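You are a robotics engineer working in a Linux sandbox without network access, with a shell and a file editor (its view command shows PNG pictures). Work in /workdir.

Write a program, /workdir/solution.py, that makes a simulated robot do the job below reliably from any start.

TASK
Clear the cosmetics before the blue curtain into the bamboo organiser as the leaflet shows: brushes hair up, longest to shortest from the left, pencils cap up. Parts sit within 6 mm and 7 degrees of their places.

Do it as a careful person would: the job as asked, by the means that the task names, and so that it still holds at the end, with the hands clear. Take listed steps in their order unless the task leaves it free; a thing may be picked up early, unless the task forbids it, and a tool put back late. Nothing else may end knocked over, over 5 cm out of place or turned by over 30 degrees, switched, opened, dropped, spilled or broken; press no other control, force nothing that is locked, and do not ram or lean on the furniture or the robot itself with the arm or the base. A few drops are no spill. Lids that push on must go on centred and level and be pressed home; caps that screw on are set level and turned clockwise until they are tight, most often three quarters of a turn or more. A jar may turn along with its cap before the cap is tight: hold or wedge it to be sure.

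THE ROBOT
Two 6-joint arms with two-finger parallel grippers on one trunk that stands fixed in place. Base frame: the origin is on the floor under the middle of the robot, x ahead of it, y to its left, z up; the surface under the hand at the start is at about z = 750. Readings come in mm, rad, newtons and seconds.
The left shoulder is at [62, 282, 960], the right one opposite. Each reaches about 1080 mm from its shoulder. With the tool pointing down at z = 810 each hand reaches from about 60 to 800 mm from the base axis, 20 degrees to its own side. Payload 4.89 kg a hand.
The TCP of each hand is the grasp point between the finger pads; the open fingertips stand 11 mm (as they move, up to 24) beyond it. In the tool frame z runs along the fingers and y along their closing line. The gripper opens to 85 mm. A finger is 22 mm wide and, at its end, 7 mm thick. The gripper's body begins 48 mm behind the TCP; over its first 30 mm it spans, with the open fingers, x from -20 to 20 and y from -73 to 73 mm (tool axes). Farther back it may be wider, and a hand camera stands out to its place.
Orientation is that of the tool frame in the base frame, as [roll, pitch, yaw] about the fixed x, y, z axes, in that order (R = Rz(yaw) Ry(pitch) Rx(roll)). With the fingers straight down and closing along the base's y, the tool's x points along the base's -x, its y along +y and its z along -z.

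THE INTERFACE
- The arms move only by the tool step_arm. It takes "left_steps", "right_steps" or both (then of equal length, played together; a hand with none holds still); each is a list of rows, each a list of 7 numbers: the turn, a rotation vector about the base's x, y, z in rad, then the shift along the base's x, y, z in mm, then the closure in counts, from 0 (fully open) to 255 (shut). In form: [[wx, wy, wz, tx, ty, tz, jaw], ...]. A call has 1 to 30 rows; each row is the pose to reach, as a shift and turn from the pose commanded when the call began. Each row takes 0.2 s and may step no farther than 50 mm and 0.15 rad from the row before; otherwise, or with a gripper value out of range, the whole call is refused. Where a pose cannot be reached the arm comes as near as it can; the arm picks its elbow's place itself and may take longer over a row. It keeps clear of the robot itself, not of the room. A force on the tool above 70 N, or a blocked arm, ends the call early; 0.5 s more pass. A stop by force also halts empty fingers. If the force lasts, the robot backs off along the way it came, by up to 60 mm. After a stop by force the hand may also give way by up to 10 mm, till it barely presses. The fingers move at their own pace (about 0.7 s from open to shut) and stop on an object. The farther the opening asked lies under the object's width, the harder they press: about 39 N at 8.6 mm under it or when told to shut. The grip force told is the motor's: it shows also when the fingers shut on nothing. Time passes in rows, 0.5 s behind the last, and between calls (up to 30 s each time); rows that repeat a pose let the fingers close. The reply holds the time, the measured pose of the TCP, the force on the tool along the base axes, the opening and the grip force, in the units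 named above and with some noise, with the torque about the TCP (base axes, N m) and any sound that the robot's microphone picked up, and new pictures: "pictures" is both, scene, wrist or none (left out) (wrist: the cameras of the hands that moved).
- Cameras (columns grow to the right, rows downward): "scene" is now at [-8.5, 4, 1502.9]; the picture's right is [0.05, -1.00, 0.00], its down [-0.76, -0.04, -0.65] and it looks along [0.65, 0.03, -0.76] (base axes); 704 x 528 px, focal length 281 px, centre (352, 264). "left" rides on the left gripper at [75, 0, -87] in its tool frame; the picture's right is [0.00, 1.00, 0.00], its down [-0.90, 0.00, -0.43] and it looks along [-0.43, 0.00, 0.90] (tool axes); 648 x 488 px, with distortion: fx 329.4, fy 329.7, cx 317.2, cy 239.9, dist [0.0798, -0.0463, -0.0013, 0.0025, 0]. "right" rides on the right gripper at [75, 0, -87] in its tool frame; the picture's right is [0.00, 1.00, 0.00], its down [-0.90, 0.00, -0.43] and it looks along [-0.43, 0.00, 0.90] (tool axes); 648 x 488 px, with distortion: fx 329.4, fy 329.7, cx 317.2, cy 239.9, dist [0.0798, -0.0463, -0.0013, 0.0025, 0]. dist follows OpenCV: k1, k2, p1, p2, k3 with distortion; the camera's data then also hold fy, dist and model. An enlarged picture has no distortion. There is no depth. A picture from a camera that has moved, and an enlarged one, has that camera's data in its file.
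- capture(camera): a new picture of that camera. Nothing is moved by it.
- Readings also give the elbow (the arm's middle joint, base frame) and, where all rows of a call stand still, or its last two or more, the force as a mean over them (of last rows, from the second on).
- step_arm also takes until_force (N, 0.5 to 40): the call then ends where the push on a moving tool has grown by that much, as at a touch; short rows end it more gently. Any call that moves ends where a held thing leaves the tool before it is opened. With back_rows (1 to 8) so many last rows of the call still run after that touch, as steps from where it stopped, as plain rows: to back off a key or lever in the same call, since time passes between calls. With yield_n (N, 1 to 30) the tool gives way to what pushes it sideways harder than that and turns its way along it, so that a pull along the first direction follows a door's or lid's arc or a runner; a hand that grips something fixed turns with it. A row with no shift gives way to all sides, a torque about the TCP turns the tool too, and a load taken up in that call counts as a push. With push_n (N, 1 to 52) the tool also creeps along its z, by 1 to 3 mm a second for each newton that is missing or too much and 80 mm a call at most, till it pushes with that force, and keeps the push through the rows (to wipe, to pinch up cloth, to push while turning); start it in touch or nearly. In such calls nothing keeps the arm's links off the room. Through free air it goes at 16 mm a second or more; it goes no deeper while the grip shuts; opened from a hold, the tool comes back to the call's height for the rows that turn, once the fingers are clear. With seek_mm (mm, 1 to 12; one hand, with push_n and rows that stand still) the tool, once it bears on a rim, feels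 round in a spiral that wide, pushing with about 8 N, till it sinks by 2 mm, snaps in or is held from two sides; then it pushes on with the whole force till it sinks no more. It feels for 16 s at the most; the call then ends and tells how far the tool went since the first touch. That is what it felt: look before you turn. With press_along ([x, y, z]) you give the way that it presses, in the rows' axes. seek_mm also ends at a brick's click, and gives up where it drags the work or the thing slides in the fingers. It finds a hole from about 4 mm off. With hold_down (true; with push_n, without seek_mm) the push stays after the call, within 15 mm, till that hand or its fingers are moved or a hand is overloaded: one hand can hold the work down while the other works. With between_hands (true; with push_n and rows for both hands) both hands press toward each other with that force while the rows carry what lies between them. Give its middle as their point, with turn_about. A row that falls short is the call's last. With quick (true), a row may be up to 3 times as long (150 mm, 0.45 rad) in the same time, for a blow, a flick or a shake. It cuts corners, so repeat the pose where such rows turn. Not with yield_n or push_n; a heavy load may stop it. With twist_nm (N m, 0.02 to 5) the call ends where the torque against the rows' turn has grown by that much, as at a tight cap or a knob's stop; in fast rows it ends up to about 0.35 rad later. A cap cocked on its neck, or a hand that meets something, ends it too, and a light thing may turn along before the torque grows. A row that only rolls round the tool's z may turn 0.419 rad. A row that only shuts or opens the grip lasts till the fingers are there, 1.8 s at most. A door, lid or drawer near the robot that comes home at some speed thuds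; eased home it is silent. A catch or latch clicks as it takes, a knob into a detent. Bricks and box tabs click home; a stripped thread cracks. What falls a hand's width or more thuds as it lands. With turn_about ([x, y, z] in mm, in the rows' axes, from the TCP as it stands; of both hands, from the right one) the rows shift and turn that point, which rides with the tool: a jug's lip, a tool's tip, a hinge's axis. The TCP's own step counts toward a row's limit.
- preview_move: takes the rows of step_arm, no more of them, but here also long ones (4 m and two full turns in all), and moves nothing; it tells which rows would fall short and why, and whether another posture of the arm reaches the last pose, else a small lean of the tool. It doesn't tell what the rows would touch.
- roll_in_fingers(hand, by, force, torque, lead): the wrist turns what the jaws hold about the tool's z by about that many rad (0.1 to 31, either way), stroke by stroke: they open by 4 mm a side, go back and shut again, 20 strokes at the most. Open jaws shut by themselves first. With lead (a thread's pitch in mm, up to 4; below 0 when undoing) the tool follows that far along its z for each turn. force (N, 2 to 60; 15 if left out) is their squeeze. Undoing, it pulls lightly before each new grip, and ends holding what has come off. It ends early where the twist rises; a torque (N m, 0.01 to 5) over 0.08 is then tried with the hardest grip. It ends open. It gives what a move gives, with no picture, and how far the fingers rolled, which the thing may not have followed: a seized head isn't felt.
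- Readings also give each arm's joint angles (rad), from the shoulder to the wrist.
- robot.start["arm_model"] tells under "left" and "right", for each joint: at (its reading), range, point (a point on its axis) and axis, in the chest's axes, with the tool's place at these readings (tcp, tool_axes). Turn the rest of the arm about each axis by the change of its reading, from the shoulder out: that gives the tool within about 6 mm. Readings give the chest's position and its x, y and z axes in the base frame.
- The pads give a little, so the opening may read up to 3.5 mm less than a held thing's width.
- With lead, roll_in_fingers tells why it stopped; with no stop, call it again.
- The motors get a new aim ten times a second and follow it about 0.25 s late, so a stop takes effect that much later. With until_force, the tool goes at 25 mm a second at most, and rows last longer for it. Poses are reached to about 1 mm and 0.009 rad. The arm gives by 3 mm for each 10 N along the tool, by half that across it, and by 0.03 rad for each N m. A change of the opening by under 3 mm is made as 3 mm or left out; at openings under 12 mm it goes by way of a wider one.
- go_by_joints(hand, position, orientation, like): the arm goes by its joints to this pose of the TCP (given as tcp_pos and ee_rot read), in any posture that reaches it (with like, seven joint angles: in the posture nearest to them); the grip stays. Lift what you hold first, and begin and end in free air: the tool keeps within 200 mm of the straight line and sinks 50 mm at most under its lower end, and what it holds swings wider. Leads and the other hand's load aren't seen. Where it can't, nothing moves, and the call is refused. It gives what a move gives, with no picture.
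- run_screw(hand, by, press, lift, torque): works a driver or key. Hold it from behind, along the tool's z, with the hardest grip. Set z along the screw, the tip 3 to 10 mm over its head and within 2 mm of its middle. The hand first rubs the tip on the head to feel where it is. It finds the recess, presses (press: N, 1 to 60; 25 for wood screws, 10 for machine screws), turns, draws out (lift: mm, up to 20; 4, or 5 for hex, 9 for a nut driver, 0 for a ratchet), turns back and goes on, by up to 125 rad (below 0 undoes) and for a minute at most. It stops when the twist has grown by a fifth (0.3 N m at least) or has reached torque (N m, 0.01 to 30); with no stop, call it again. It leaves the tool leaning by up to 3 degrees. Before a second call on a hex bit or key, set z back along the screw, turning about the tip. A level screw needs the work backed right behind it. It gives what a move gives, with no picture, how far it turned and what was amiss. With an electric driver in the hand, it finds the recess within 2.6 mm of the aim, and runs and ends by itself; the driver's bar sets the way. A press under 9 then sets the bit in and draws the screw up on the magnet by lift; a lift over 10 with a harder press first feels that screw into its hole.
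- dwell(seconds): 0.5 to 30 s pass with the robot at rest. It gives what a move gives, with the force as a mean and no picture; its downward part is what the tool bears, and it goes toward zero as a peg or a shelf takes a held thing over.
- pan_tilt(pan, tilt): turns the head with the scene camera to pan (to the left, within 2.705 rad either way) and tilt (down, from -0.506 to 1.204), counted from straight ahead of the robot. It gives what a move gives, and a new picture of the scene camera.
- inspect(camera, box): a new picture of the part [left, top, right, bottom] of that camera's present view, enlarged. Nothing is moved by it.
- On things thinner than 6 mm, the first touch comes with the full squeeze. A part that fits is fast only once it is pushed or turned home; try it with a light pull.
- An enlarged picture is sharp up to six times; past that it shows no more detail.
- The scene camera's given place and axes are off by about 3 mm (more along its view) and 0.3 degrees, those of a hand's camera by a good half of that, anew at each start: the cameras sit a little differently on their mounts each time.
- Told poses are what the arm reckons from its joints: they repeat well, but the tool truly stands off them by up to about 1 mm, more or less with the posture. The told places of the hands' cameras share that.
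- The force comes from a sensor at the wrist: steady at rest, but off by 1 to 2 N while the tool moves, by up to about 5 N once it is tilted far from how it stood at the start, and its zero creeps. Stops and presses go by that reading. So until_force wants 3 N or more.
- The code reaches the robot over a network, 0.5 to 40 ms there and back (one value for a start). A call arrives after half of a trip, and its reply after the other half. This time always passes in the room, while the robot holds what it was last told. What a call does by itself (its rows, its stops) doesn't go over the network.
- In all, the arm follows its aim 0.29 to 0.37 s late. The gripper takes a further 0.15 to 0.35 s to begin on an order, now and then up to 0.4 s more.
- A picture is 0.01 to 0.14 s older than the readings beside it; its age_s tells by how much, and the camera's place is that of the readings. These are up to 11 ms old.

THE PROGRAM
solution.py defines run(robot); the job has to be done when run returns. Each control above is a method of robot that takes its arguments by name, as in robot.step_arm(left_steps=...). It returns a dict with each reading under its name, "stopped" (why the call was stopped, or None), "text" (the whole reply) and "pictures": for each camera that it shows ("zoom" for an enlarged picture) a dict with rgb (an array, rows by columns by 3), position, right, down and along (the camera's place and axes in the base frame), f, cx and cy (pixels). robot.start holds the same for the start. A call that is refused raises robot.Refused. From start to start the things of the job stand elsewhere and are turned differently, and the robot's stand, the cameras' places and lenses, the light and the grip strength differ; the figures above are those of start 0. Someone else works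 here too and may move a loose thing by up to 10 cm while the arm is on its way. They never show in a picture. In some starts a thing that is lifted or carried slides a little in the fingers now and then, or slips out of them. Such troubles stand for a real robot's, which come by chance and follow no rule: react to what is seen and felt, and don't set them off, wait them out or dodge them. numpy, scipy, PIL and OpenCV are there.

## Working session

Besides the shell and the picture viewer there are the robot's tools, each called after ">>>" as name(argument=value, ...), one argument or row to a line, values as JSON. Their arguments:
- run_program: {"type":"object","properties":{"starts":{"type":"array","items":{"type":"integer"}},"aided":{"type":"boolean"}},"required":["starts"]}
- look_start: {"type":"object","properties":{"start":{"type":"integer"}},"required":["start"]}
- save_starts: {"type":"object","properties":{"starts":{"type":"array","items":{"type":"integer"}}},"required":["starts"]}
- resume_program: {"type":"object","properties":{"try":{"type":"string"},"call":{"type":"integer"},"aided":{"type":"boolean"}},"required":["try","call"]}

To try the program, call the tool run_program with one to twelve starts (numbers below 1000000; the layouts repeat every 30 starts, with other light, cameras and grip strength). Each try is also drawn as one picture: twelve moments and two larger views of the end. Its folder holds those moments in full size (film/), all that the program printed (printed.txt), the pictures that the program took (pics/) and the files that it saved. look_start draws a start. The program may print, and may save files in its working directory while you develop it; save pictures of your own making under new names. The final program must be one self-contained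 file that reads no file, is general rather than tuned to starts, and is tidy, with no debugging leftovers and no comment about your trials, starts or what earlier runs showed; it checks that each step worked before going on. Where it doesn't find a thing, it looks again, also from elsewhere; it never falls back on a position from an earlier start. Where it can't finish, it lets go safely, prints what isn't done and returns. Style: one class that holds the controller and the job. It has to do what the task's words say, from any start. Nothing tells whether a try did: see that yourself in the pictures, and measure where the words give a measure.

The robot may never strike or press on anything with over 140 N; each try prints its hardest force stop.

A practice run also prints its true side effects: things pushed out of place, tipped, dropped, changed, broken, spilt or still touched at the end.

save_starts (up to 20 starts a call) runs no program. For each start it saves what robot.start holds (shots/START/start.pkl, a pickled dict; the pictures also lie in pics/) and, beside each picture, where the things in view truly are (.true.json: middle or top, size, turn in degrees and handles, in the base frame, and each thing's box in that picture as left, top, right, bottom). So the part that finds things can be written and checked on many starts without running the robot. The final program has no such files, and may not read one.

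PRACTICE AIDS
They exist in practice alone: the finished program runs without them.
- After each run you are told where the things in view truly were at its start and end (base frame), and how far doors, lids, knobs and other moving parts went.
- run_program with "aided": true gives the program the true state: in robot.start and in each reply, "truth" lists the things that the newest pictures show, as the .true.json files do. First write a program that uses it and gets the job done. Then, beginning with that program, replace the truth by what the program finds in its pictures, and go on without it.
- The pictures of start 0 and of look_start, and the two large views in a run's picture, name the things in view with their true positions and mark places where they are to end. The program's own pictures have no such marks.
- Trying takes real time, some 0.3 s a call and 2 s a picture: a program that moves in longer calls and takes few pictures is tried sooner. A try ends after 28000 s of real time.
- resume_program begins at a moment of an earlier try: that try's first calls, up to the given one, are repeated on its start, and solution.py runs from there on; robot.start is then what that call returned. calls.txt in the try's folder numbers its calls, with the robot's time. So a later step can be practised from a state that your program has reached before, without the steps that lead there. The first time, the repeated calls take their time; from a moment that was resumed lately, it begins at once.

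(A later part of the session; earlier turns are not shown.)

```bash
cd /workdir && ls src dev runs | head -100 && wc -l src/*.py && cat src/a_tables.py src/b_geom.py
```

```text
dev:
base.py
bench.py
build.sh
built.py
cal.pkl
ctx.sh
e1.py
h1.py
h2.py
h3.py
h4.py
h5.py
h6.py
h7.py
h8.py
h9.py
k1.py
k2.py
k3.py
k4.py
k5.py
k6.py
lab.pkl
lib.py
looks.pkl
o1.py
p1.py
p2.py
p3.py
pre.pkl
pv.py
q1.py
q2.py
r1.py
r2.py
rec.py
routes
s1.py
s10.py
s11.py
s2.py
s3.py
s4.py
s5.py
s6.py
s7.py
s8.py
s9.py
seq.py
sub.py
t1.py
t10.py
t11.py
t2.py
t3.py
t4.py
t5.py
t6.py
t7.py
t8.py
t9.py
tune.py
v1.py
x1.py
x2.py
x3.py
x4.py

runs:
002_start1
004_start1
005_start1
006_start1
007_start1
008_start1
009_start0
009_start1
009_start10
009_start13
009_start18
009_start2
009_start22
009_start27
009_start28
009_start3
009_start5
009_start7
010_start1
011_start0
012_start0
013_start0
014_start32
015_start30
015_start34
015_start35
015_start36
015_start38
015_start39
015_start41
  134 src/a_tables.py
   84 src/b_geom.py
  407 src/ca_see.py
   98 src/cb_organiser.py
  210 src/d_body.py
   62 src/e_plan.py
   39 src/g_class.py
  170 src/h_planner.py
   67 src/i_move.py
  215 src/j_look.py
  180 src/k_handle.py
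 1666 total
"""Sorts the cosmetics into the bamboo organiser.

The head camera finds the things, the hand cameras measure them before each grip. The left hand
sets everything into its hole; what it cannot take directly is first laid out in front of it.
Lengths are in mm, angles in rad. A pose is a 4 x 4 matrix; a thing's own z runs from its foot
to its top (hair, cap or lid).
"""
import itertools
from collections import namedtuple
from types import SimpleNamespace

import cv2
import numpy as np
from scipy.optimize import least_squares
from scipy.spatial.transform import Rotation

TABLE = 750.0
FLOOR = 756.0  # bottom of the organiser's holes
UP = np.array([0.0, 0.0, 1.0])
SIDES = ('left', 'right')
OTHER = {'left': 'right', 'right': 'left'}
PARKED = {'left': (400, 540, 1120), 'right': (400, -560, 1100)}
CRUISE = 1000.0  # an empty hand travels above everything that may stand on the table
OPEN_AIR = (480.0, 0.0)  # routes give way toward here, off the curtain and the shelf
LIKELY = 0.33  # least quality of a find
PRESENT = 0.36  # least outline score of a thing that is where it was expected
SNUG = 2.0  # slack under which a grip is taken only for want of a better one
GOOD_GRIP = 2.5  # merit at which a search for something better ends

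# The organiser's steps: two corners, from its middle, and the height of the top.
TIERS = (((-100, -170), (2, 170), 768), ((2, -170), (52, 24), 796),
         ((2, 24), (100, 170), 790), ((52, -170), (100, 24), 816))

# Where the hands stand to measure the organiser: place from its middle, yaw and tilt.
LEFT_STANDS = (((-10, -50, 990), 1.1, 0.0), ((-20, 0, 990), 0.0, 0.0),
               ((-35, -60, 920), 0.0, 0.7), ((-20, 20, 990), -1.1, 0.0))
RIGHT_STANDS = (((0, -210, 1000), 1.5, 0.45), ((-110, -190, 1000), 0.8, 0.45))

# Where the left hand stands to see what is in the organiser.
CHECK_STANDS = (((-40, -80, 960), 0.0, 0.75), ((-40, 70, 960), 0.3, 0.75), ((-10, -120, 1010), 0.6, 0.4))

# Corners of the room above the table that the head camera searches, from the organiser's middle.
TABLE_SPAN = ((-128, -170, 750), (200, -170, 800), (-128, -830, 750), (190, -830, 920))

# Points on the table over which the hands search, from the organiser's middle.
STATIONS = ((60, -290, 750), (90, -510, 750), (70, -730, 750))

# The things in the leaflet's order. parts: (upper end, lower radius, upper radius, tint) from
# the foot up. hole: (x, y, rim height, radius) from the organiser's middle. rest: height of the
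# axis at foot and top when lying. grip: the stretch that may be held. turns: how many equal
# turns about its axis fit the leaflet, where the leaflet shows one.
THINGS = {
    'powder brush': dict(
        parts=[(89, 2.8, 6.6, 'mint'), (120.5, 6.6, 6.1, 'mint'), (158.5, 5.8, 5.8, 'teal'),
               (184, 8.5, 10.0, 'tan')],
        hole=(77, 4, 816, 7.8), rest=(2.8, 11.4), grip=(90, 140)),
    'eyeliner brush': dict(
        parts=[(90, 1.3, 2.8, 'black'), (131, 2.8, 2.7, 'black'), (162.5, 2.7, 2.1, 'metal'),
               (173, 2.0, 1.5, None)],
        hole=(77, -27, 816, 4.6), rest=(1.5, 3.8), grip=(78, 135)),
    'eyebrow brush': dict(
        parts=[(119.5, 5.7, 5.7, 'blue'), (159.5, 5.2, 3.2, 'blue'), (169, 3.0, 3.0, None)],
        hole=(77, -58, 816, 7.2), rest=(5.6, 5.6), grip=(78, 112)),
    'blush brush': dict(
        parts=[(90, 6.4, 7.1, 'white'), (127, 6.7, 7.5, 'plum'), (162, 9.5, 10.5, 'black')],
        hole=(77, -89, 816, 8.5), rest=(6.3, 7.7), grip=(78, 112)),
    'lip brush': dict(
        parts=[(71, 1.7, 3.5, 'black'), (100.5, 3.5, 3.3, 'black'), (139.5, 3.3, 3.3, 'metal'),
               (151, 3.0, 2.5, None)],
        hole=(77, -120, 816, 5.3), rest=(3.0, 3.8), grip=(76, 122)),
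    'eyeshadow brush': dict(
        parts=[(58, 2.2, 4.8, 'black'), (76.5, 4.8, 4.4, 'black'), (120.5, 4.7, 4.7, 'metal'),
               (131, 4.5, 4.0, None)],
        hole=(77, -151, 816, 6.5), rest=(4.8, 4.8), grip=(76, 104)),
    'lip balm': dict(
        parts=[(44, 6.9, 6.9, 'mint'), (77, 6.9, 6.9, 'mint')], square=True,
        hole=(26, -5, 796, 9.4), rest=(7.0, 7.0), grip=(56, 64), seam=44, turns=4),
    'eyeliner pen': dict(
        parts=[(104, 4.2, 4.2, 'black')],
        hole=(26, -55, 796, 5.8), rest=(4.2, 4.2), grip=(56, 84), seam=73),
    'eyebrow pencil': dict(
        parts=[(82, 4.7, 4.7, 'plum')],
        hole=(26, -115, 796, 6.5), rest=(4.7, 4.7), grip=(56, 68), seam=57.5),
    'lip liner': dict(
        parts=[(89, 4.2, 4.2, 'metal')],
        hole=(26, -138, 796, 6.5), rest=(4.2, 4.2), grip=(56, 72), seam=62.5),
    'toner bottle': dict(
        parts=[(130, 24.7, 24.7, 'sky'), (171, 25.3, 25.3, 'sky')],
        hole=(52, 134, 790, 26.2), grip=(96, 116)),
    'lotion pump bottle': dict(
        parts=[(114, 25.0, 25.0, 'sky'), (119, 25.0, 22.5, 'sky'), (124.5, 22.5, 17.0, 'sky'),
               (143, 17.0, 17.0, 'sky'), (154, 4.5, 4.5, None), (165, 10.0, 10.0, 'white')],
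        hole=(52, 64, 790, 26.6), grip=(88, 104), nozzle=(36, 159.3), turns=1),
    'face cream jar': dict(
        parts=[(31, 35.0, 35.0, 'lilac'), (49, 36.3, 36.3, None)],
        hole=(-50, 122, 768, 36.5), grip=(40, 44)),
    'cleansing balm jar': dict(
        parts=[(28, 30.7, 30.7, 'teal'), (42, 37.0, 36.9, 'aqua'), (47, 36.9, 33.5, 'aqua'),
               (53, 33.5, 16.0, 'aqua')], lobes=0.037,
        hole=(-50, 30, 768, 33.5), grip=(36, 40)),
    'face powder jar': dict(
        parts=[(46.5, 30.6, 30.6, 'white')],
        hole=(-50, -56.5, 768, 32.5), grip=(37, 41)),
    'foundation bottle': dict(
        parts=[(43, 17.0, 17.0, None), (64, 11.3, 11.3, None)], square=True,
        looks=[(10.5, 0.1, 0.1, None), (35.5, 12.4, 12.4, 'tan'), (42, 12.4, 11.3, 'tan'),
               (64, 11.3, 11.3, None)],
        hole=(-50, -132.5, 768, 25.0), grip=(42, 46), turns=1),
}

# Colours as ranges of (brightness, red, blue, purple), in log units against the bare table.
# Black is told by its contrast with what lies around it.
ANY = (-9, 9)
TINTS = {
    'metal': ((0.45, 9), (-0.25, 9), (-0.12, 9), (-0.05, 9)),
    'plum': ((-0.4, 0.85), (-0.1, 9), (-0.05, 9), (0.13, 9)),
    'white': ((0.85, 9), (-0.12, 0.06), (-0.1, 0.1), ANY),
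    'lilac': ((0.5, 9), (-0.1, 0.06), (0.06, 0.25), ANY),
    'tan': ((0.0, 9), (0.02, 9), (-9, -0.11), ANY),
    'mint': ((0.75, 9), (-0.32, -0.17), (-0.16, 0.01), ANY),
    'teal': ((0.0, 1.2), (-9, -0.33), (-0.2, 0.18), ANY),
    'aqua': ((0.5, 9), (-9, -0.36), (-0.1, 0.3), ANY),
    'sky': ((0.55, 9), (-0.52, -0.26), (0.12, 0.3), ANY),
    'blue': ((0.0, 9), (-9, -0.6), (0.28, 9), ANY),
}

# The order of searching: plain things first, so that they can be masked; look-alikes together.
SEARCH_ORDER = (
    ('toner bottle', 'lotion pump bottle'),
    ('face cream jar', 'cleansing balm jar', 'face powder jar', 'foundation bottle'),
    ('powder brush', 'eyebrow brush', 'blush brush', 'lip balm'),
    ('eyeliner brush', 'lip brush', 'eyeshadow brush', 'eyebrow pencil', 'lip liner'),
    ('eyeliner pen',),
)


# ---------------------------------------------------------------- geometry

def unit(v):
    return v / np.maximum(np.linalg.norm(v, axis=-1, keepdims=True), 1e-9)


def wrap(angle):
    return (angle + np.pi) % (2 * np.pi) - np.pi


def pose(place=(0, 0, 0), turn=(0, 0, 0)):
    """The pose with this origin, turned by this rotation vector."""
    matrix = np.eye(4)
    matrix[:3, :3] = cv2.Rodrigues(np.array(turn, float))[0]
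    matrix[:3, 3] = place
    return matrix


def spin(angle):
    return pose(turn=(0, 0, angle))


def flat_poses(rows):
    """Poses for rows of x, y and yaw."""
    poses = np.tile(np.eye(4), (len(rows), 1, 1))
    poses[:, :3, :3] = Rotation.from_rotvec(rows[:, 2:] * UP).as_matrix()
    poses[:, :2, 3] = rows[:, :2]
    return poses


def shifted(matrix, by):
    moved = matrix.copy()
    moved[..., :3, 3] += by
    return moved


def carry(matrix, points):
    """Points given in the frame of one or many poses, in the outer frame."""
    return np.asarray(points) @ np.swapaxes(matrix[..., :3, :3], -1, -2) + (
        matrix[..., None, :3, 3] if np.ndim(points) > 1 else matrix[..., :3, 3])


def near(poses, other, distance, angle):
    """Whether one or many poses lie within this distance and angle of another."""
    return ((np.linalg.norm(poses[..., :3, 3] - other[:3, 3], axis=-1) < distance)
            & ((poses[..., :3, :3] * other[:3, :3]).sum((-1, -2)) > 1 + 2 * np.cos(angle)))


def tool_pose(place, yaw, tilt=0.0):
    """Fingers down, then tilted toward the yaw's direction; the camera rides behind."""
    return pose(place, (0, 0, yaw)) @ pose(turn=(0, np.pi - tilt, 0))


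def radius_at(thing, s):
    ends = [0] + [part[0] for part in thing.parts]
    knots = np.ravel([(low + 0.01, high) for low, high in zip(ends, ends[1:])])
    return np.interp(s, knots, np.ravel([part[1:3] for part in thing.parts]))


def resting_pose(thing, x, y, yaw):
    """The pose of a thing that lies or stands on the table with its middle at x, y."""
    if not thing.lies:
        return pose((x, y, TABLE), (0, 0, yaw))
    foot, top = thing.rest
    lean = np.pi / 2 - np.arcsin((top - foot) / thing.length)
    return (pose((x, y, TABLE + (foot + top) / 2), (0, 0, yaw)) @ pose(turn=(0, lean, 0))
            @ pose((0, 0, -thing.length / 2)))


def middle(thing, at=None):
    return carry(thing.pose if at is None else at, (0, 0, thing.length / 2))


def heading(thing, at):
    """The yaw of a resting thing."""
    return np.arctan2(*at[1::-1, 2 if thing.lies else 0])


def surroundings(thing, at):
    """The corners of a box that holds a thing with room to spare."""
    wide = 42 if thing.nozzle else 10 + max(max(part[1:3]) for part in thing.parts)
    return carry(at, list(itertools.product((-wide, wide), (-wide, wide), (-6, thing.length + 6))))
```

```bash
cd /workdir && cat src/ca_see.py
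```

```text
# ---------------------------------------------------------------- pictures

def project(view, points):
    """Pixel positions (array indices) of points in the base frame."""
    local = (points - view.eye) @ view.axes
    depth = np.maximum(local[..., 2], np.hypot(local[..., 0], local[..., 1]) / 6 + 1e-3)
    x, y = local[..., 0] / depth, local[..., 1] / depth
    k1, k2, p1, p2, k3 = view.dist
    r = np.minimum(x * x + y * y, 2.0)
    gain = 1 + r * (k1 + r * (k2 + r * k3))
    u = x * gain + 2 * p1 * x * y + p2 * (r + 2 * x * x)
    v = y * gain + 2 * p2 * x * y + p1 * (r + 2 * y * y)
    return np.stack([u * view.fx + view.cx - 0.5, v * view.fy + view.cy - 0.5], -1)


def sample(image, pixels):
    """The image's values at these pixel positions, zero outside it."""
    flat = pixels.reshape(-1, 2).astype(np.float32)
    padded = np.concatenate([flat, np.zeros((-len(flat) % 1024, 2), np.float32)])
    values = cv2.remap(image, padded.reshape(-1, 1024, 2), None, cv2.INTER_LINEAR)
    return values.reshape(len(padded), -1)[:len(flat)].reshape(pixels.shape[:-1] + image.shape[2:])


def make_view(picture):
    """A picture with its camera, its edges, and a mask of what is not hidden."""
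    rgb = picture['rgb'].astype(np.float32)
    log = np.log(cv2.GaussianBlur(rgb, (0, 0), 0.8) + 12)
    gx, gy = (cv2.Sobel(log, -1, *order) / 8 for order in ((1, 0), (0, 1)))
    return SimpleNamespace(
        eye=np.array(picture['position']),
        axes=np.column_stack([picture['right'], picture['down'], picture['along']]),
        fx=picture['f'], fy=picture.get('fy') or picture['f'], cx=picture['cx'], cy=picture['cy'],
        dist=np.zeros(5) if picture.get('dist') is None else picture['dist'],
        log=log, free=np.ones(rgb.shape[:2], np.float32),
        edges=np.dstack([(gx * gx).mean(2), (gx * gy).mean(2), (gy * gy).mean(2)]))


def remounted(view, mount):
    """The view with its camera shifted and turned in its own axes."""
    return SimpleNamespace(**vars(view) | dict(
        eye=view.eye + view.axes @ mount[:3], axes=view.axes @ pose(turn=mount[3:])[:3, :3]))


def hide(view, points):
    """Marks the part of the picture that something with these corners covers."""
    if ((points - view.eye) @ view.axes[:, 2] > 5).any():
        pixels = np.clip(project(view, points), -4000, 4000).astype(np.int32)
        hull = cv2.convexHull(pixels)
        cv2.fillConvexPoly(view.free, hull, 0)
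        cv2.polylines(view.free, [hull], True, 0, 3)


def hide_thing(view, thing, at):
    hide(view, carry(at, thing.mesh[0][:, ::4].reshape(-1, 3)))


def hide_organiser(view, site):
    for low, high, top in TIERS:
        hide(view, carry(site, list(itertools.product(*zip((*low, TABLE), (*high, top))))))


def hide_hand(view, tool, gap):
    balls = placed_balls(tool[None], hand_balls(gap))[0]
    depths = (balls[:, :3] - view.eye) @ view.axes[:, 2]
    for pixel, depth, radius in zip(project(view, balls[:, :3]), depths, balls[:, 3]):
        if depth > 45:
            cv2.circle(view.free, (int(pixel[0]), int(pixel[1])), int(view.fx * radius / depth) + 2, 0, -1)


def section(thing, radius):
    """The outline of a thing's cross-section where it has this radius."""
    angles = np.linspace(0, 2 * np.pi, 48, endpoint=False)
    ring = np.column_stack([np.cos(angles), np.sin(angles)])
    if thing.square and radius > 0.7 * thing.parts[0][1]:
        ring /= (ring ** 8).sum(1, keepdims=True) ** (1 / 8)
    if radius > thing.parts[0][2]:
        ring *= 1 + thing.lobes * np.cos(3 * angles)[:, None]
    return radius * ring


def mesh(thing):
    """A thing's visible surface as rings of points, and which of the rings show as lines."""
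    knots, tints, low = [(0.0, 0.0)], [], 0.0
    for high, r_low, r_high, tint in thing.looks:
        for knot in (low, r_low), (high, r_high):
            if knot != knots[-1]:
                knots.append(knot)
                tints.append(tint)
        low = high
    knots.append((low, 0.0))
    tints.append(tints[-1])
    ways = unit(np.diff(knots, axis=0))
    lines = ((ways[1:] * ways[:-1]).sum(1) < 0.6) | (np.array(tints[1:]) != np.array(tints[:-1]))
    return np.array([np.column_stack([section(thing, r), np.full(48, s)]) for s, r in knots]), lines


def outline(thing, eye):
    """The edges that a thing shows to an eye in its own frame: middles and vectors."""
    rings, lines = thing.mesh
    onward = np.roll(rings, -1, 1)
    normals = np.cross(onward[:-1] - rings[1:], onward[1:] - rings[:-1])
    faces = (normals * (eye - rings[1:])).sum(-1) > 0
    across = (faces[1:] != faces[:-1]) | (faces[1:] & lines[:, None])
    pieces = [np.stack([rings[1:-1], onward[1:-1]], 2)[across][::2 if thing.lies else 1]]
    for k, j in zip(*np.nonzero(faces != np.roll(faces, 1, 1))):
        count = int(np.linalg.norm(rings[k + 1, j] - rings[k, j]) / 4) + 2
        line = np.linspace(rings[k, j], rings[k + 1, j], count)
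        pieces.append(np.stack([line[:-1], line[1:]], 1))
    pieces = np.concatenate(pieces)
    points = pieces.mean(1)
    seen = (points[:, 2] > (thing.depth if thing.stowed else -1)) & (points[:, 2] < thing.firm + 0.1)
    for ring in rings[1:-1]:
        share = (ring[0, 2] - points[:, 2]) / (eye[2] - points[:, 2] + 1e-6)
        crossing = points[:, :2] + share[:, None] * (eye[:2] - points[:, :2])
        inner = np.linalg.norm(ring[:, :2], axis=1).min()
        seen &= (share < 1e-3) | (share > 1) | (np.linalg.norm(crossing, axis=1) > inner - 0.3)
    return points[seen], (pieces[:, 1] - pieces[:, 0])[seen]


def edge_scores(view, thing, poses):
    """For each pose, how well the thing's outline lies on edges (0 to 1); the share in view."""
    centre = poses[len(poses) // 2]
    points, vectors = outline(thing, carry(np.linalg.inv(centre), view.eye))
    along = project(view, carry(centre, points + vectors / 2)) - project(
        view, carry(centre, points - vectors / 2))
    weights = np.linalg.norm(along, axis=1)
    tx, ty = unit(along).T
    pixels = project(view, carry(poses, points))
    edges = sample(view.edges, pixels)
    across = (edges * np.column_stack([ty * ty, -2 * tx * ty, tx * tx])).sum(-1)
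    strength = np.sqrt(np.maximum(2 * across - edges[..., 0] - edges[..., 2], 0))
    free = sample(view.free, pixels)
    seen = free[len(poses) // 2] @ weights
    evidence = (strength / (strength + 0.06) - PRESENT) * free  # what is hidden tells nothing
    return PRESENT + evidence @ weights / max(seen, 0.2 * weights.sum()), seen / weights.sum()


def fit_outline(view, thing, pose_of, *stages):
    """Searches the parameters of pose_of (in mm), within the spans of one stage after the other.

    Returns the pose with the best outline, its score and the share of the outline in view.
    """
    reach = np.max(stages, 0).astype(float)
    best = np.zeros(len(reach))
    step = max(1.3 * np.linalg.norm(middle(thing, pose_of(best[None])[0]) - view.eye) / view.fx, 0.55)
    rounds = [(np.array(spans), step) for spans in stages]
    for spans, step in rounds + [(np.minimum(reach, step), step / 2), (np.minimum(reach, step / 3), step / 6)]:
        axes = [step * np.arange(-count, count + 1) for count in np.ceil(spans / step - 1e-6)]
        trials = best + np.array(list(itertools.product(*axes)))
        scores, share = edge_scores(view, thing, pose_of(trials))
        pick = np.argmax(scores - 0.01 * ((trials / (reach + 1e-6)) ** 2).sum(1))
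        best = trials[pick]
    return pose_of(best[None])[0], scores[pick], share


class Thing:
    """One of the cosmetics: its row of THINGS, and what is known of it now."""

    square, lobes, seam, turns, nozzle, rest = False, 0.0, None, 0, None, None

    def __init__(self, name):
        self.name, self.looks = name, THINGS[name]['parts']
        vars(self).update(THINGS[name])
        self.length, self.lies, self.mesh = self.parts[-1][0], self.rest is not None, mesh(self)
        self.firm = self.looks[-2 if 'brush' in name else -1][0]  # where a brush's hair begins
        self.depth = self.hole[2] - FLOOR
        self.pose = None  # where it rests, if that is known
        self.held = None  # its pose in the tool frame while it is carried
        self.measured = False  # whether a hand's camera has made out its place and turn
        self.stowed = False
        self.decoys = []  # places where something else was taken for it


def tint_maps(view, grid):
    """For each tint, how well each pixel matches it (0 to 1); grid holds points of the table."""
    red, green, blue = cv2.split(view.log)
    features = np.dstack([(red + green + blue) / 3, red - green, blue - green,
                          red - green + 0.4 * (blue - green)])
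    points = grid[::4, ::4].reshape(-1, 3)
    pixels = project(view, points)
    shown = sample(view.free, pixels) > 0.99
    if shown.sum() < 30:
        return None
    features -= np.median(sample(features, pixels[shown]), 0)
    maps, softness = {}, np.array([0.35, 0.09, 0.09, 0.1], np.float32)
    for tint, ranges in TINTS.items():
        low, high = np.array(ranges, np.float32).T
        maps[tint] = (1 - np.maximum(low - features, features - high).clip(0) / softness).clip(0).prod(2)
    per_mm = view.fx / np.median(np.linalg.norm(points[shown] - view.eye, axis=1))
    thin, wide, broad = (2 * int(half * per_mm) + 3 for half in (1.6, 3.5, 16))
    light = cv2.morphologyEx(features[..., 0] * view.free, cv2.MORPH_OPEN, np.ones((thin, thin)))
    around = cv2.medianBlur((128 + 80 * light.clip(-1.5, 0.3)).astype(np.uint8), broad)
    unshaded = 0.3 + 0.7 * cv2.erode(view.free, np.ones((wide, wide)))
    maps['black'] = (((around.astype(np.float32) - 128) / 80 - light) / 0.45).clip(0, 1) * unshaded
    return maps


def probes(thing):
    """Points on and beside a thing, its x toward the eye, each with a tint and a weight."""
    found, low = [], 0.0

    def slice_at(s, r, tint, weight):
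        if thing.lies:
            found.append(((0, 0, s), tint, weight))
        else:
            found.extend(((r * np.cos(a), r * np.sin(a), s), tint, weight / 3) for a in (-1, 0, 1))
        beside = 1.3 * r + 3 if thing.lies else r + 5 + 4 * thing.square
        found.extend(((0, y, s), tint, -weight / (2 if thing.lies else 4)) for y in (beside, -beside))

    for high, r_low, r_high, tint in thing.looks:
        count = max(2, round((high - low) / 8))
        for share in (np.arange(count) + 0.5) / count if tint else ():
            slice_at(low + share * (high - low), r_low + share * (r_high - r_low), tint, 1.0)
        low = high
    first, last = thing.looks[0], thing.looks[-1]
    if thing.lies:
        for beyond in (5, 10):
            slice_at(-beyond, first[1], first[3], -1.0)
            slice_at(low + beyond, last[2], last[3], -1.0 if last[3] else 0)
    else:
        for a in (-0.7, 0, 0.7):
            way = np.array([np.cos(a), np.sin(a), 0])
            found += [(way * (first[1] + 6), first[3], -0.5), (low * UP - way * (last[2] + 7), last[3], -0.4),
                      (low * UP - way * last[2] * 0.7, last[3], 0.7)]
    groups = {}
    for point, tint, weight in found:
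        if tint:
            groups.setdefault(tint, []).append((np.array(point, float), weight))
    return groups


def blend(scores, groups):
    """One score from those of a thing's tints; a thing must show all of them."""
    sizes = {tint: sum(w for point, w in marks if w >= 0.6 or 0.3 < w < 0.4) for tint, marks in groups.items()}
    total = sum(np.sqrt(size) for size in sizes.values())
    return np.exp(sum(np.log(np.clip(scores[tint] / size, 0.1, 1)) * float(np.sqrt(size) / total)
                      for tint, size in sizes.items()))


def search_table(view, maps, thing, grid):
    """The places on a grid of table points (2 mm apart) that look most like the thing."""
    groups = probes(thing)
    rows, columns = grid.shape[:2]
    best, yaws = np.zeros((rows, columns), np.float32), np.zeros((rows, columns))
    if thing.lies:
        pixels = project(view, grid + UP * np.mean(thing.rest))
        plans = {tint: np.pad(sample(cv2.GaussianBlur(maps[tint] * view.free, (0, 0), 1), pixels), 60)
                 for tint in groups}
        for yaw in np.arange(0, np.pi if thing.seam else 2 * np.pi, 4.0 / thing.length):
            at = resting_pose(thing, 0, 0, yaw)
            scores = {tint: np.zeros_like(best) for tint in groups}
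            for tint, marks in groups.items():
                for point, weight in marks:
                    i, j = np.rint(carry(at, point)[:2] / 2).astype(int) + 60
                    scores[tint] += weight * plans[tint][i:i + rows, j:j + columns]
            score = blend(scores, groups)
            score[:int(abs(np.cos(yaw)) * thing.length / 6) + 2] = 0  # it would hang over the edge
            yaws[score > best] = yaw
            best = np.maximum(best, score)
    else:
        toward = unit((view.eye - grid) * (1, 1, 0))
        aside = np.cross(UP, toward)
        seen = {tint: maps[tint] * view.free for tint in groups}
        best = blend({tint: sum(w * sample(seen[tint], project(view, grid + x * toward + y * aside + z * UP))
                                for (x, y, z), w in marks) for tint, marks in groups.items()}, groups)
    peaks = []
    for _ in range(6):
        i, j = np.unravel_index(best.argmax(), best.shape)
        at = resting_pose(thing, *grid[i, j, :2], yaws[i, j])
        if best[i, j] < 0.25:
            break
        peaks.append((float(best[i, j]), at))
        local = carry(np.linalg.inv(at), grid)
        best[(np.hypot(local[..., 0] * (not thing.lies), local[..., 1]) < (8 if thing.lies else 25))
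             & (np.abs(local[..., 2] - thing.length / 2) < thing.length / 2 + 5)] = 0
    return peaks


def fit_resting(view, thing, at, span, any_turn=True):
    """Refines the pose of a thing on the table. Returns it, its score and the share in view."""
    centre, way = middle(thing, at), unit(at[:3, 2 if thing.lies else 0] * (1, 1, 0))
    lever = thing.length / 2 if thing.lies else 3.0 if thing.lobes else 12.0

    def pose_of(rows):
        turns = flat_poses(rows / lever)
        along = turns[:, :3, :3] @ way if thing.lies else way
        turns[:, :3, 3] = centre + rows[:, :1] * along + rows[:, 1:2] * np.cross(UP, way)
        return turns @ shifted(at, -centre)

    if thing.lies:
        return fit_outline(view, thing, pose_of, (0, span, span), (2.5 * span, 0, 0), (1, 1, 1))
    if not (thing.lobes or thing.square):
        return fit_outline(view, thing, pose_of, (span, span, 0))
    if not any_turn:
        return fit_outline(view, thing, pose_of, (span, span, 0), (1, 1, 1))
    turn = 1.05 if thing.lobes else 0.8
    return fit_outline(view, thing, pose_of, (span, span, 0), (2.5, 2.5, turn * lever), (1, 1, 1))


def fit_held(view, thing, tool):
    """Refines the pose of a thing that may have slid in the fingers."""
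    at = tool @ thing.held
    ways = np.array([at[:3, 2], tool[:3, 1], np.cross(tool[:3, 1], at[:3, 2])])

    def pose_of(rows):
        return shifted(np.tile(at, (len(rows), 1, 1)), rows @ ways)

    return fit_outline(view, thing, pose_of, (20, 2, 0) if thing.lies else (10, 2, 3))


def fit_leaning(view, thing, at):
    """Refines the pose of a thing that stands in its hole and may lean there."""
    def pose_of(rows):
        leans = np.tile(np.eye(4), (len(rows), 1, 1))
        leans[:, :3, :3] = Rotation.from_rotvec(rows * (1, 1, 0) / thing.length).as_matrix()
        return at @ leans

    if not thing.lies:
        return fit_resting(view, thing, at, 2.5, False)
    return fit_outline(view, thing, pose_of, (0.09 * thing.length, 0.09 * thing.length, 0))


def overlap(thing, at, other, other_at):
    """Whether two things at these poses would largely take up the same room."""
    shares = [np.mean(slack(placed_balls(a_at[None], thing_balls(a))[0][:, None],
                            thing_solids(b, b_at, 0)) < -1)
              for a, a_at, b, b_at in ((thing, at, other, other_at), (other, other_at, thing, at))]
    return max(shares) > 0.3


def reversed_pose(thing, at):
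    """A lying thing's pose, end for end."""
    return resting_pose(thing, *middle(thing, at)[:2], heading(thing, at) + np.pi)


def candidates(view, maps, thing, grid):
    """Yields poses at which a picture may show the thing, each with its quality."""
    for match, at in search_table(view, maps, thing, grid):
        if all(np.linalg.norm(middle(thing, at) - decoy) > 12 for decoy in thing.decoys):
            fits = [fit_resting(view, thing, at, 4)]
            if thing.lies and not thing.seam and len(probes(thing)) == 1:
                fits.append(fit_resting(view, thing, reversed_pose(thing, at), 5))
            at, score, share = max(fits, key=lambda fit: fit[1])
            yield thing, at, np.sqrt(match * min(share + 0.15, 1)) * score


def identify(views, group, grid):
    """The likeliest poses of these things in some pictures, no two on the same spot."""
    tinted, choices = [(view, tint_maps(view, grid)) for view in views], []
    for thing in group:
        found = [one for view, maps in tinted if maps for one in candidates(view, maps, thing, grid)]
        found.sort(key=lambda one: -one[2])
        choices.append([one for one in found[:4] if one[2] > LIKELY] + [None])
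    clashes = {(id(a), id(b)) for ones, others in itertools.combinations(choices, 2)
               for a in ones[:-1] for b in others[:-1] if overlap(*a[:2], *b[:2])}
    picks = ([one for one in pick if one] for pick in itertools.product(*choices))
    return max((pick for pick in picks
                if not any((id(a), id(b)) in clashes for a, b in itertools.combinations(pick, 2))),
               key=lambda pick: sum(one[2] - LIKELY for one in pick))


def cap_evidence(view, thing, at):
    """Above 0 where a pencil's print lies toward this pose's foot and its seam toward the top."""
    toward = unit(carry(np.linalg.inv(at), view.eye) * (1, 1, 0))
    angles = np.linspace(-0.9, 0.9, 19)[:, None]
    arc = thing.parts[0][1] * (np.cos(angles) * toward + np.sin(angles) * np.cross(UP, toward))
    along = np.linspace(0, thing.length, 4 * int(thing.length) + 1)
    strip = sample(view.log, project(view, carry(at, arc[:, None] + along[:, None] * UP))).mean(2)
    strip = cv2.GaussianBlur(strip, (0, 0), 1.2)
    busy = np.abs(np.gradient(strip, axis=1)).mean(0)
    groove = np.median(cv2.blur(strip, (15, 1)) - strip, 0)
    printed, seam = np.abs(along / thing.length - 0.3) < 0.11, np.abs(along - thing.seam) < 2
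    print_ratio = np.log(np.median(busy[printed]) / np.median(busy[printed[::-1]]))
    if abs(print_ratio) > 0.5:
        return print_ratio
    return 10 * (groove[seam].max() - groove[seam[::-1]].max())


def nozzle_turn(view, thing, at):
    """The turn about its axis that lays a pump bottle's nozzle on the white streak, or None."""
    reach, height = thing.nozzle
    turns = np.arange(-np.pi, np.pi, 0.01)
    poses = at @ flat_poses(turns[:, None] * UP)
    lines = [[(x, y, height - 2.5 * (x / reach) ** 3) for x in np.linspace(15, reach - 2, 10)]
             for y in (-1.5, 0, 1.5, -4.5, 4.5)]
    pixels = project(view, carry(poses, np.reshape(lines, (-1, 3)))).reshape(len(turns), 5, -1, 2)
    reds, free = sample(view.log[..., 0], pixels), sample(view.free, pixels) > 0.99
    contrast = np.minimum(reds[:, :3].mean(1)[:, None] - reds[:, 3:], 0.8).mean(1) * free.all(1)
    scores = contrast.mean(1)
    peak = turns[scores.argmax()]
    top = (scores - 0.8 * scores.max()).clip(0) * (np.abs(wrap(turns - peak)) < 0.2)
    return peak + top @ wrap(turns - peak) / top.sum() if scores.max() > 0.3 else None


def turned_right(view, thing, at):
    """A resting thing's pose with its cap, nozzle or front the right way round, or None."""
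    if thing.seam:
        evidence = cap_evidence(view, thing, at)
        return None if abs(evidence) < 0.1 else at if evidence > 0 else reversed_pose(thing, at)
    if thing.nozzle:
        turn = nozzle_turn(view, thing, at)
        return None if turn is None else at @ spin(turn)
    if thing.square:
        return at @ spin(-np.pi / 2 * np.round(heading(thing, at) / (np.pi / 2)))
    return at
```

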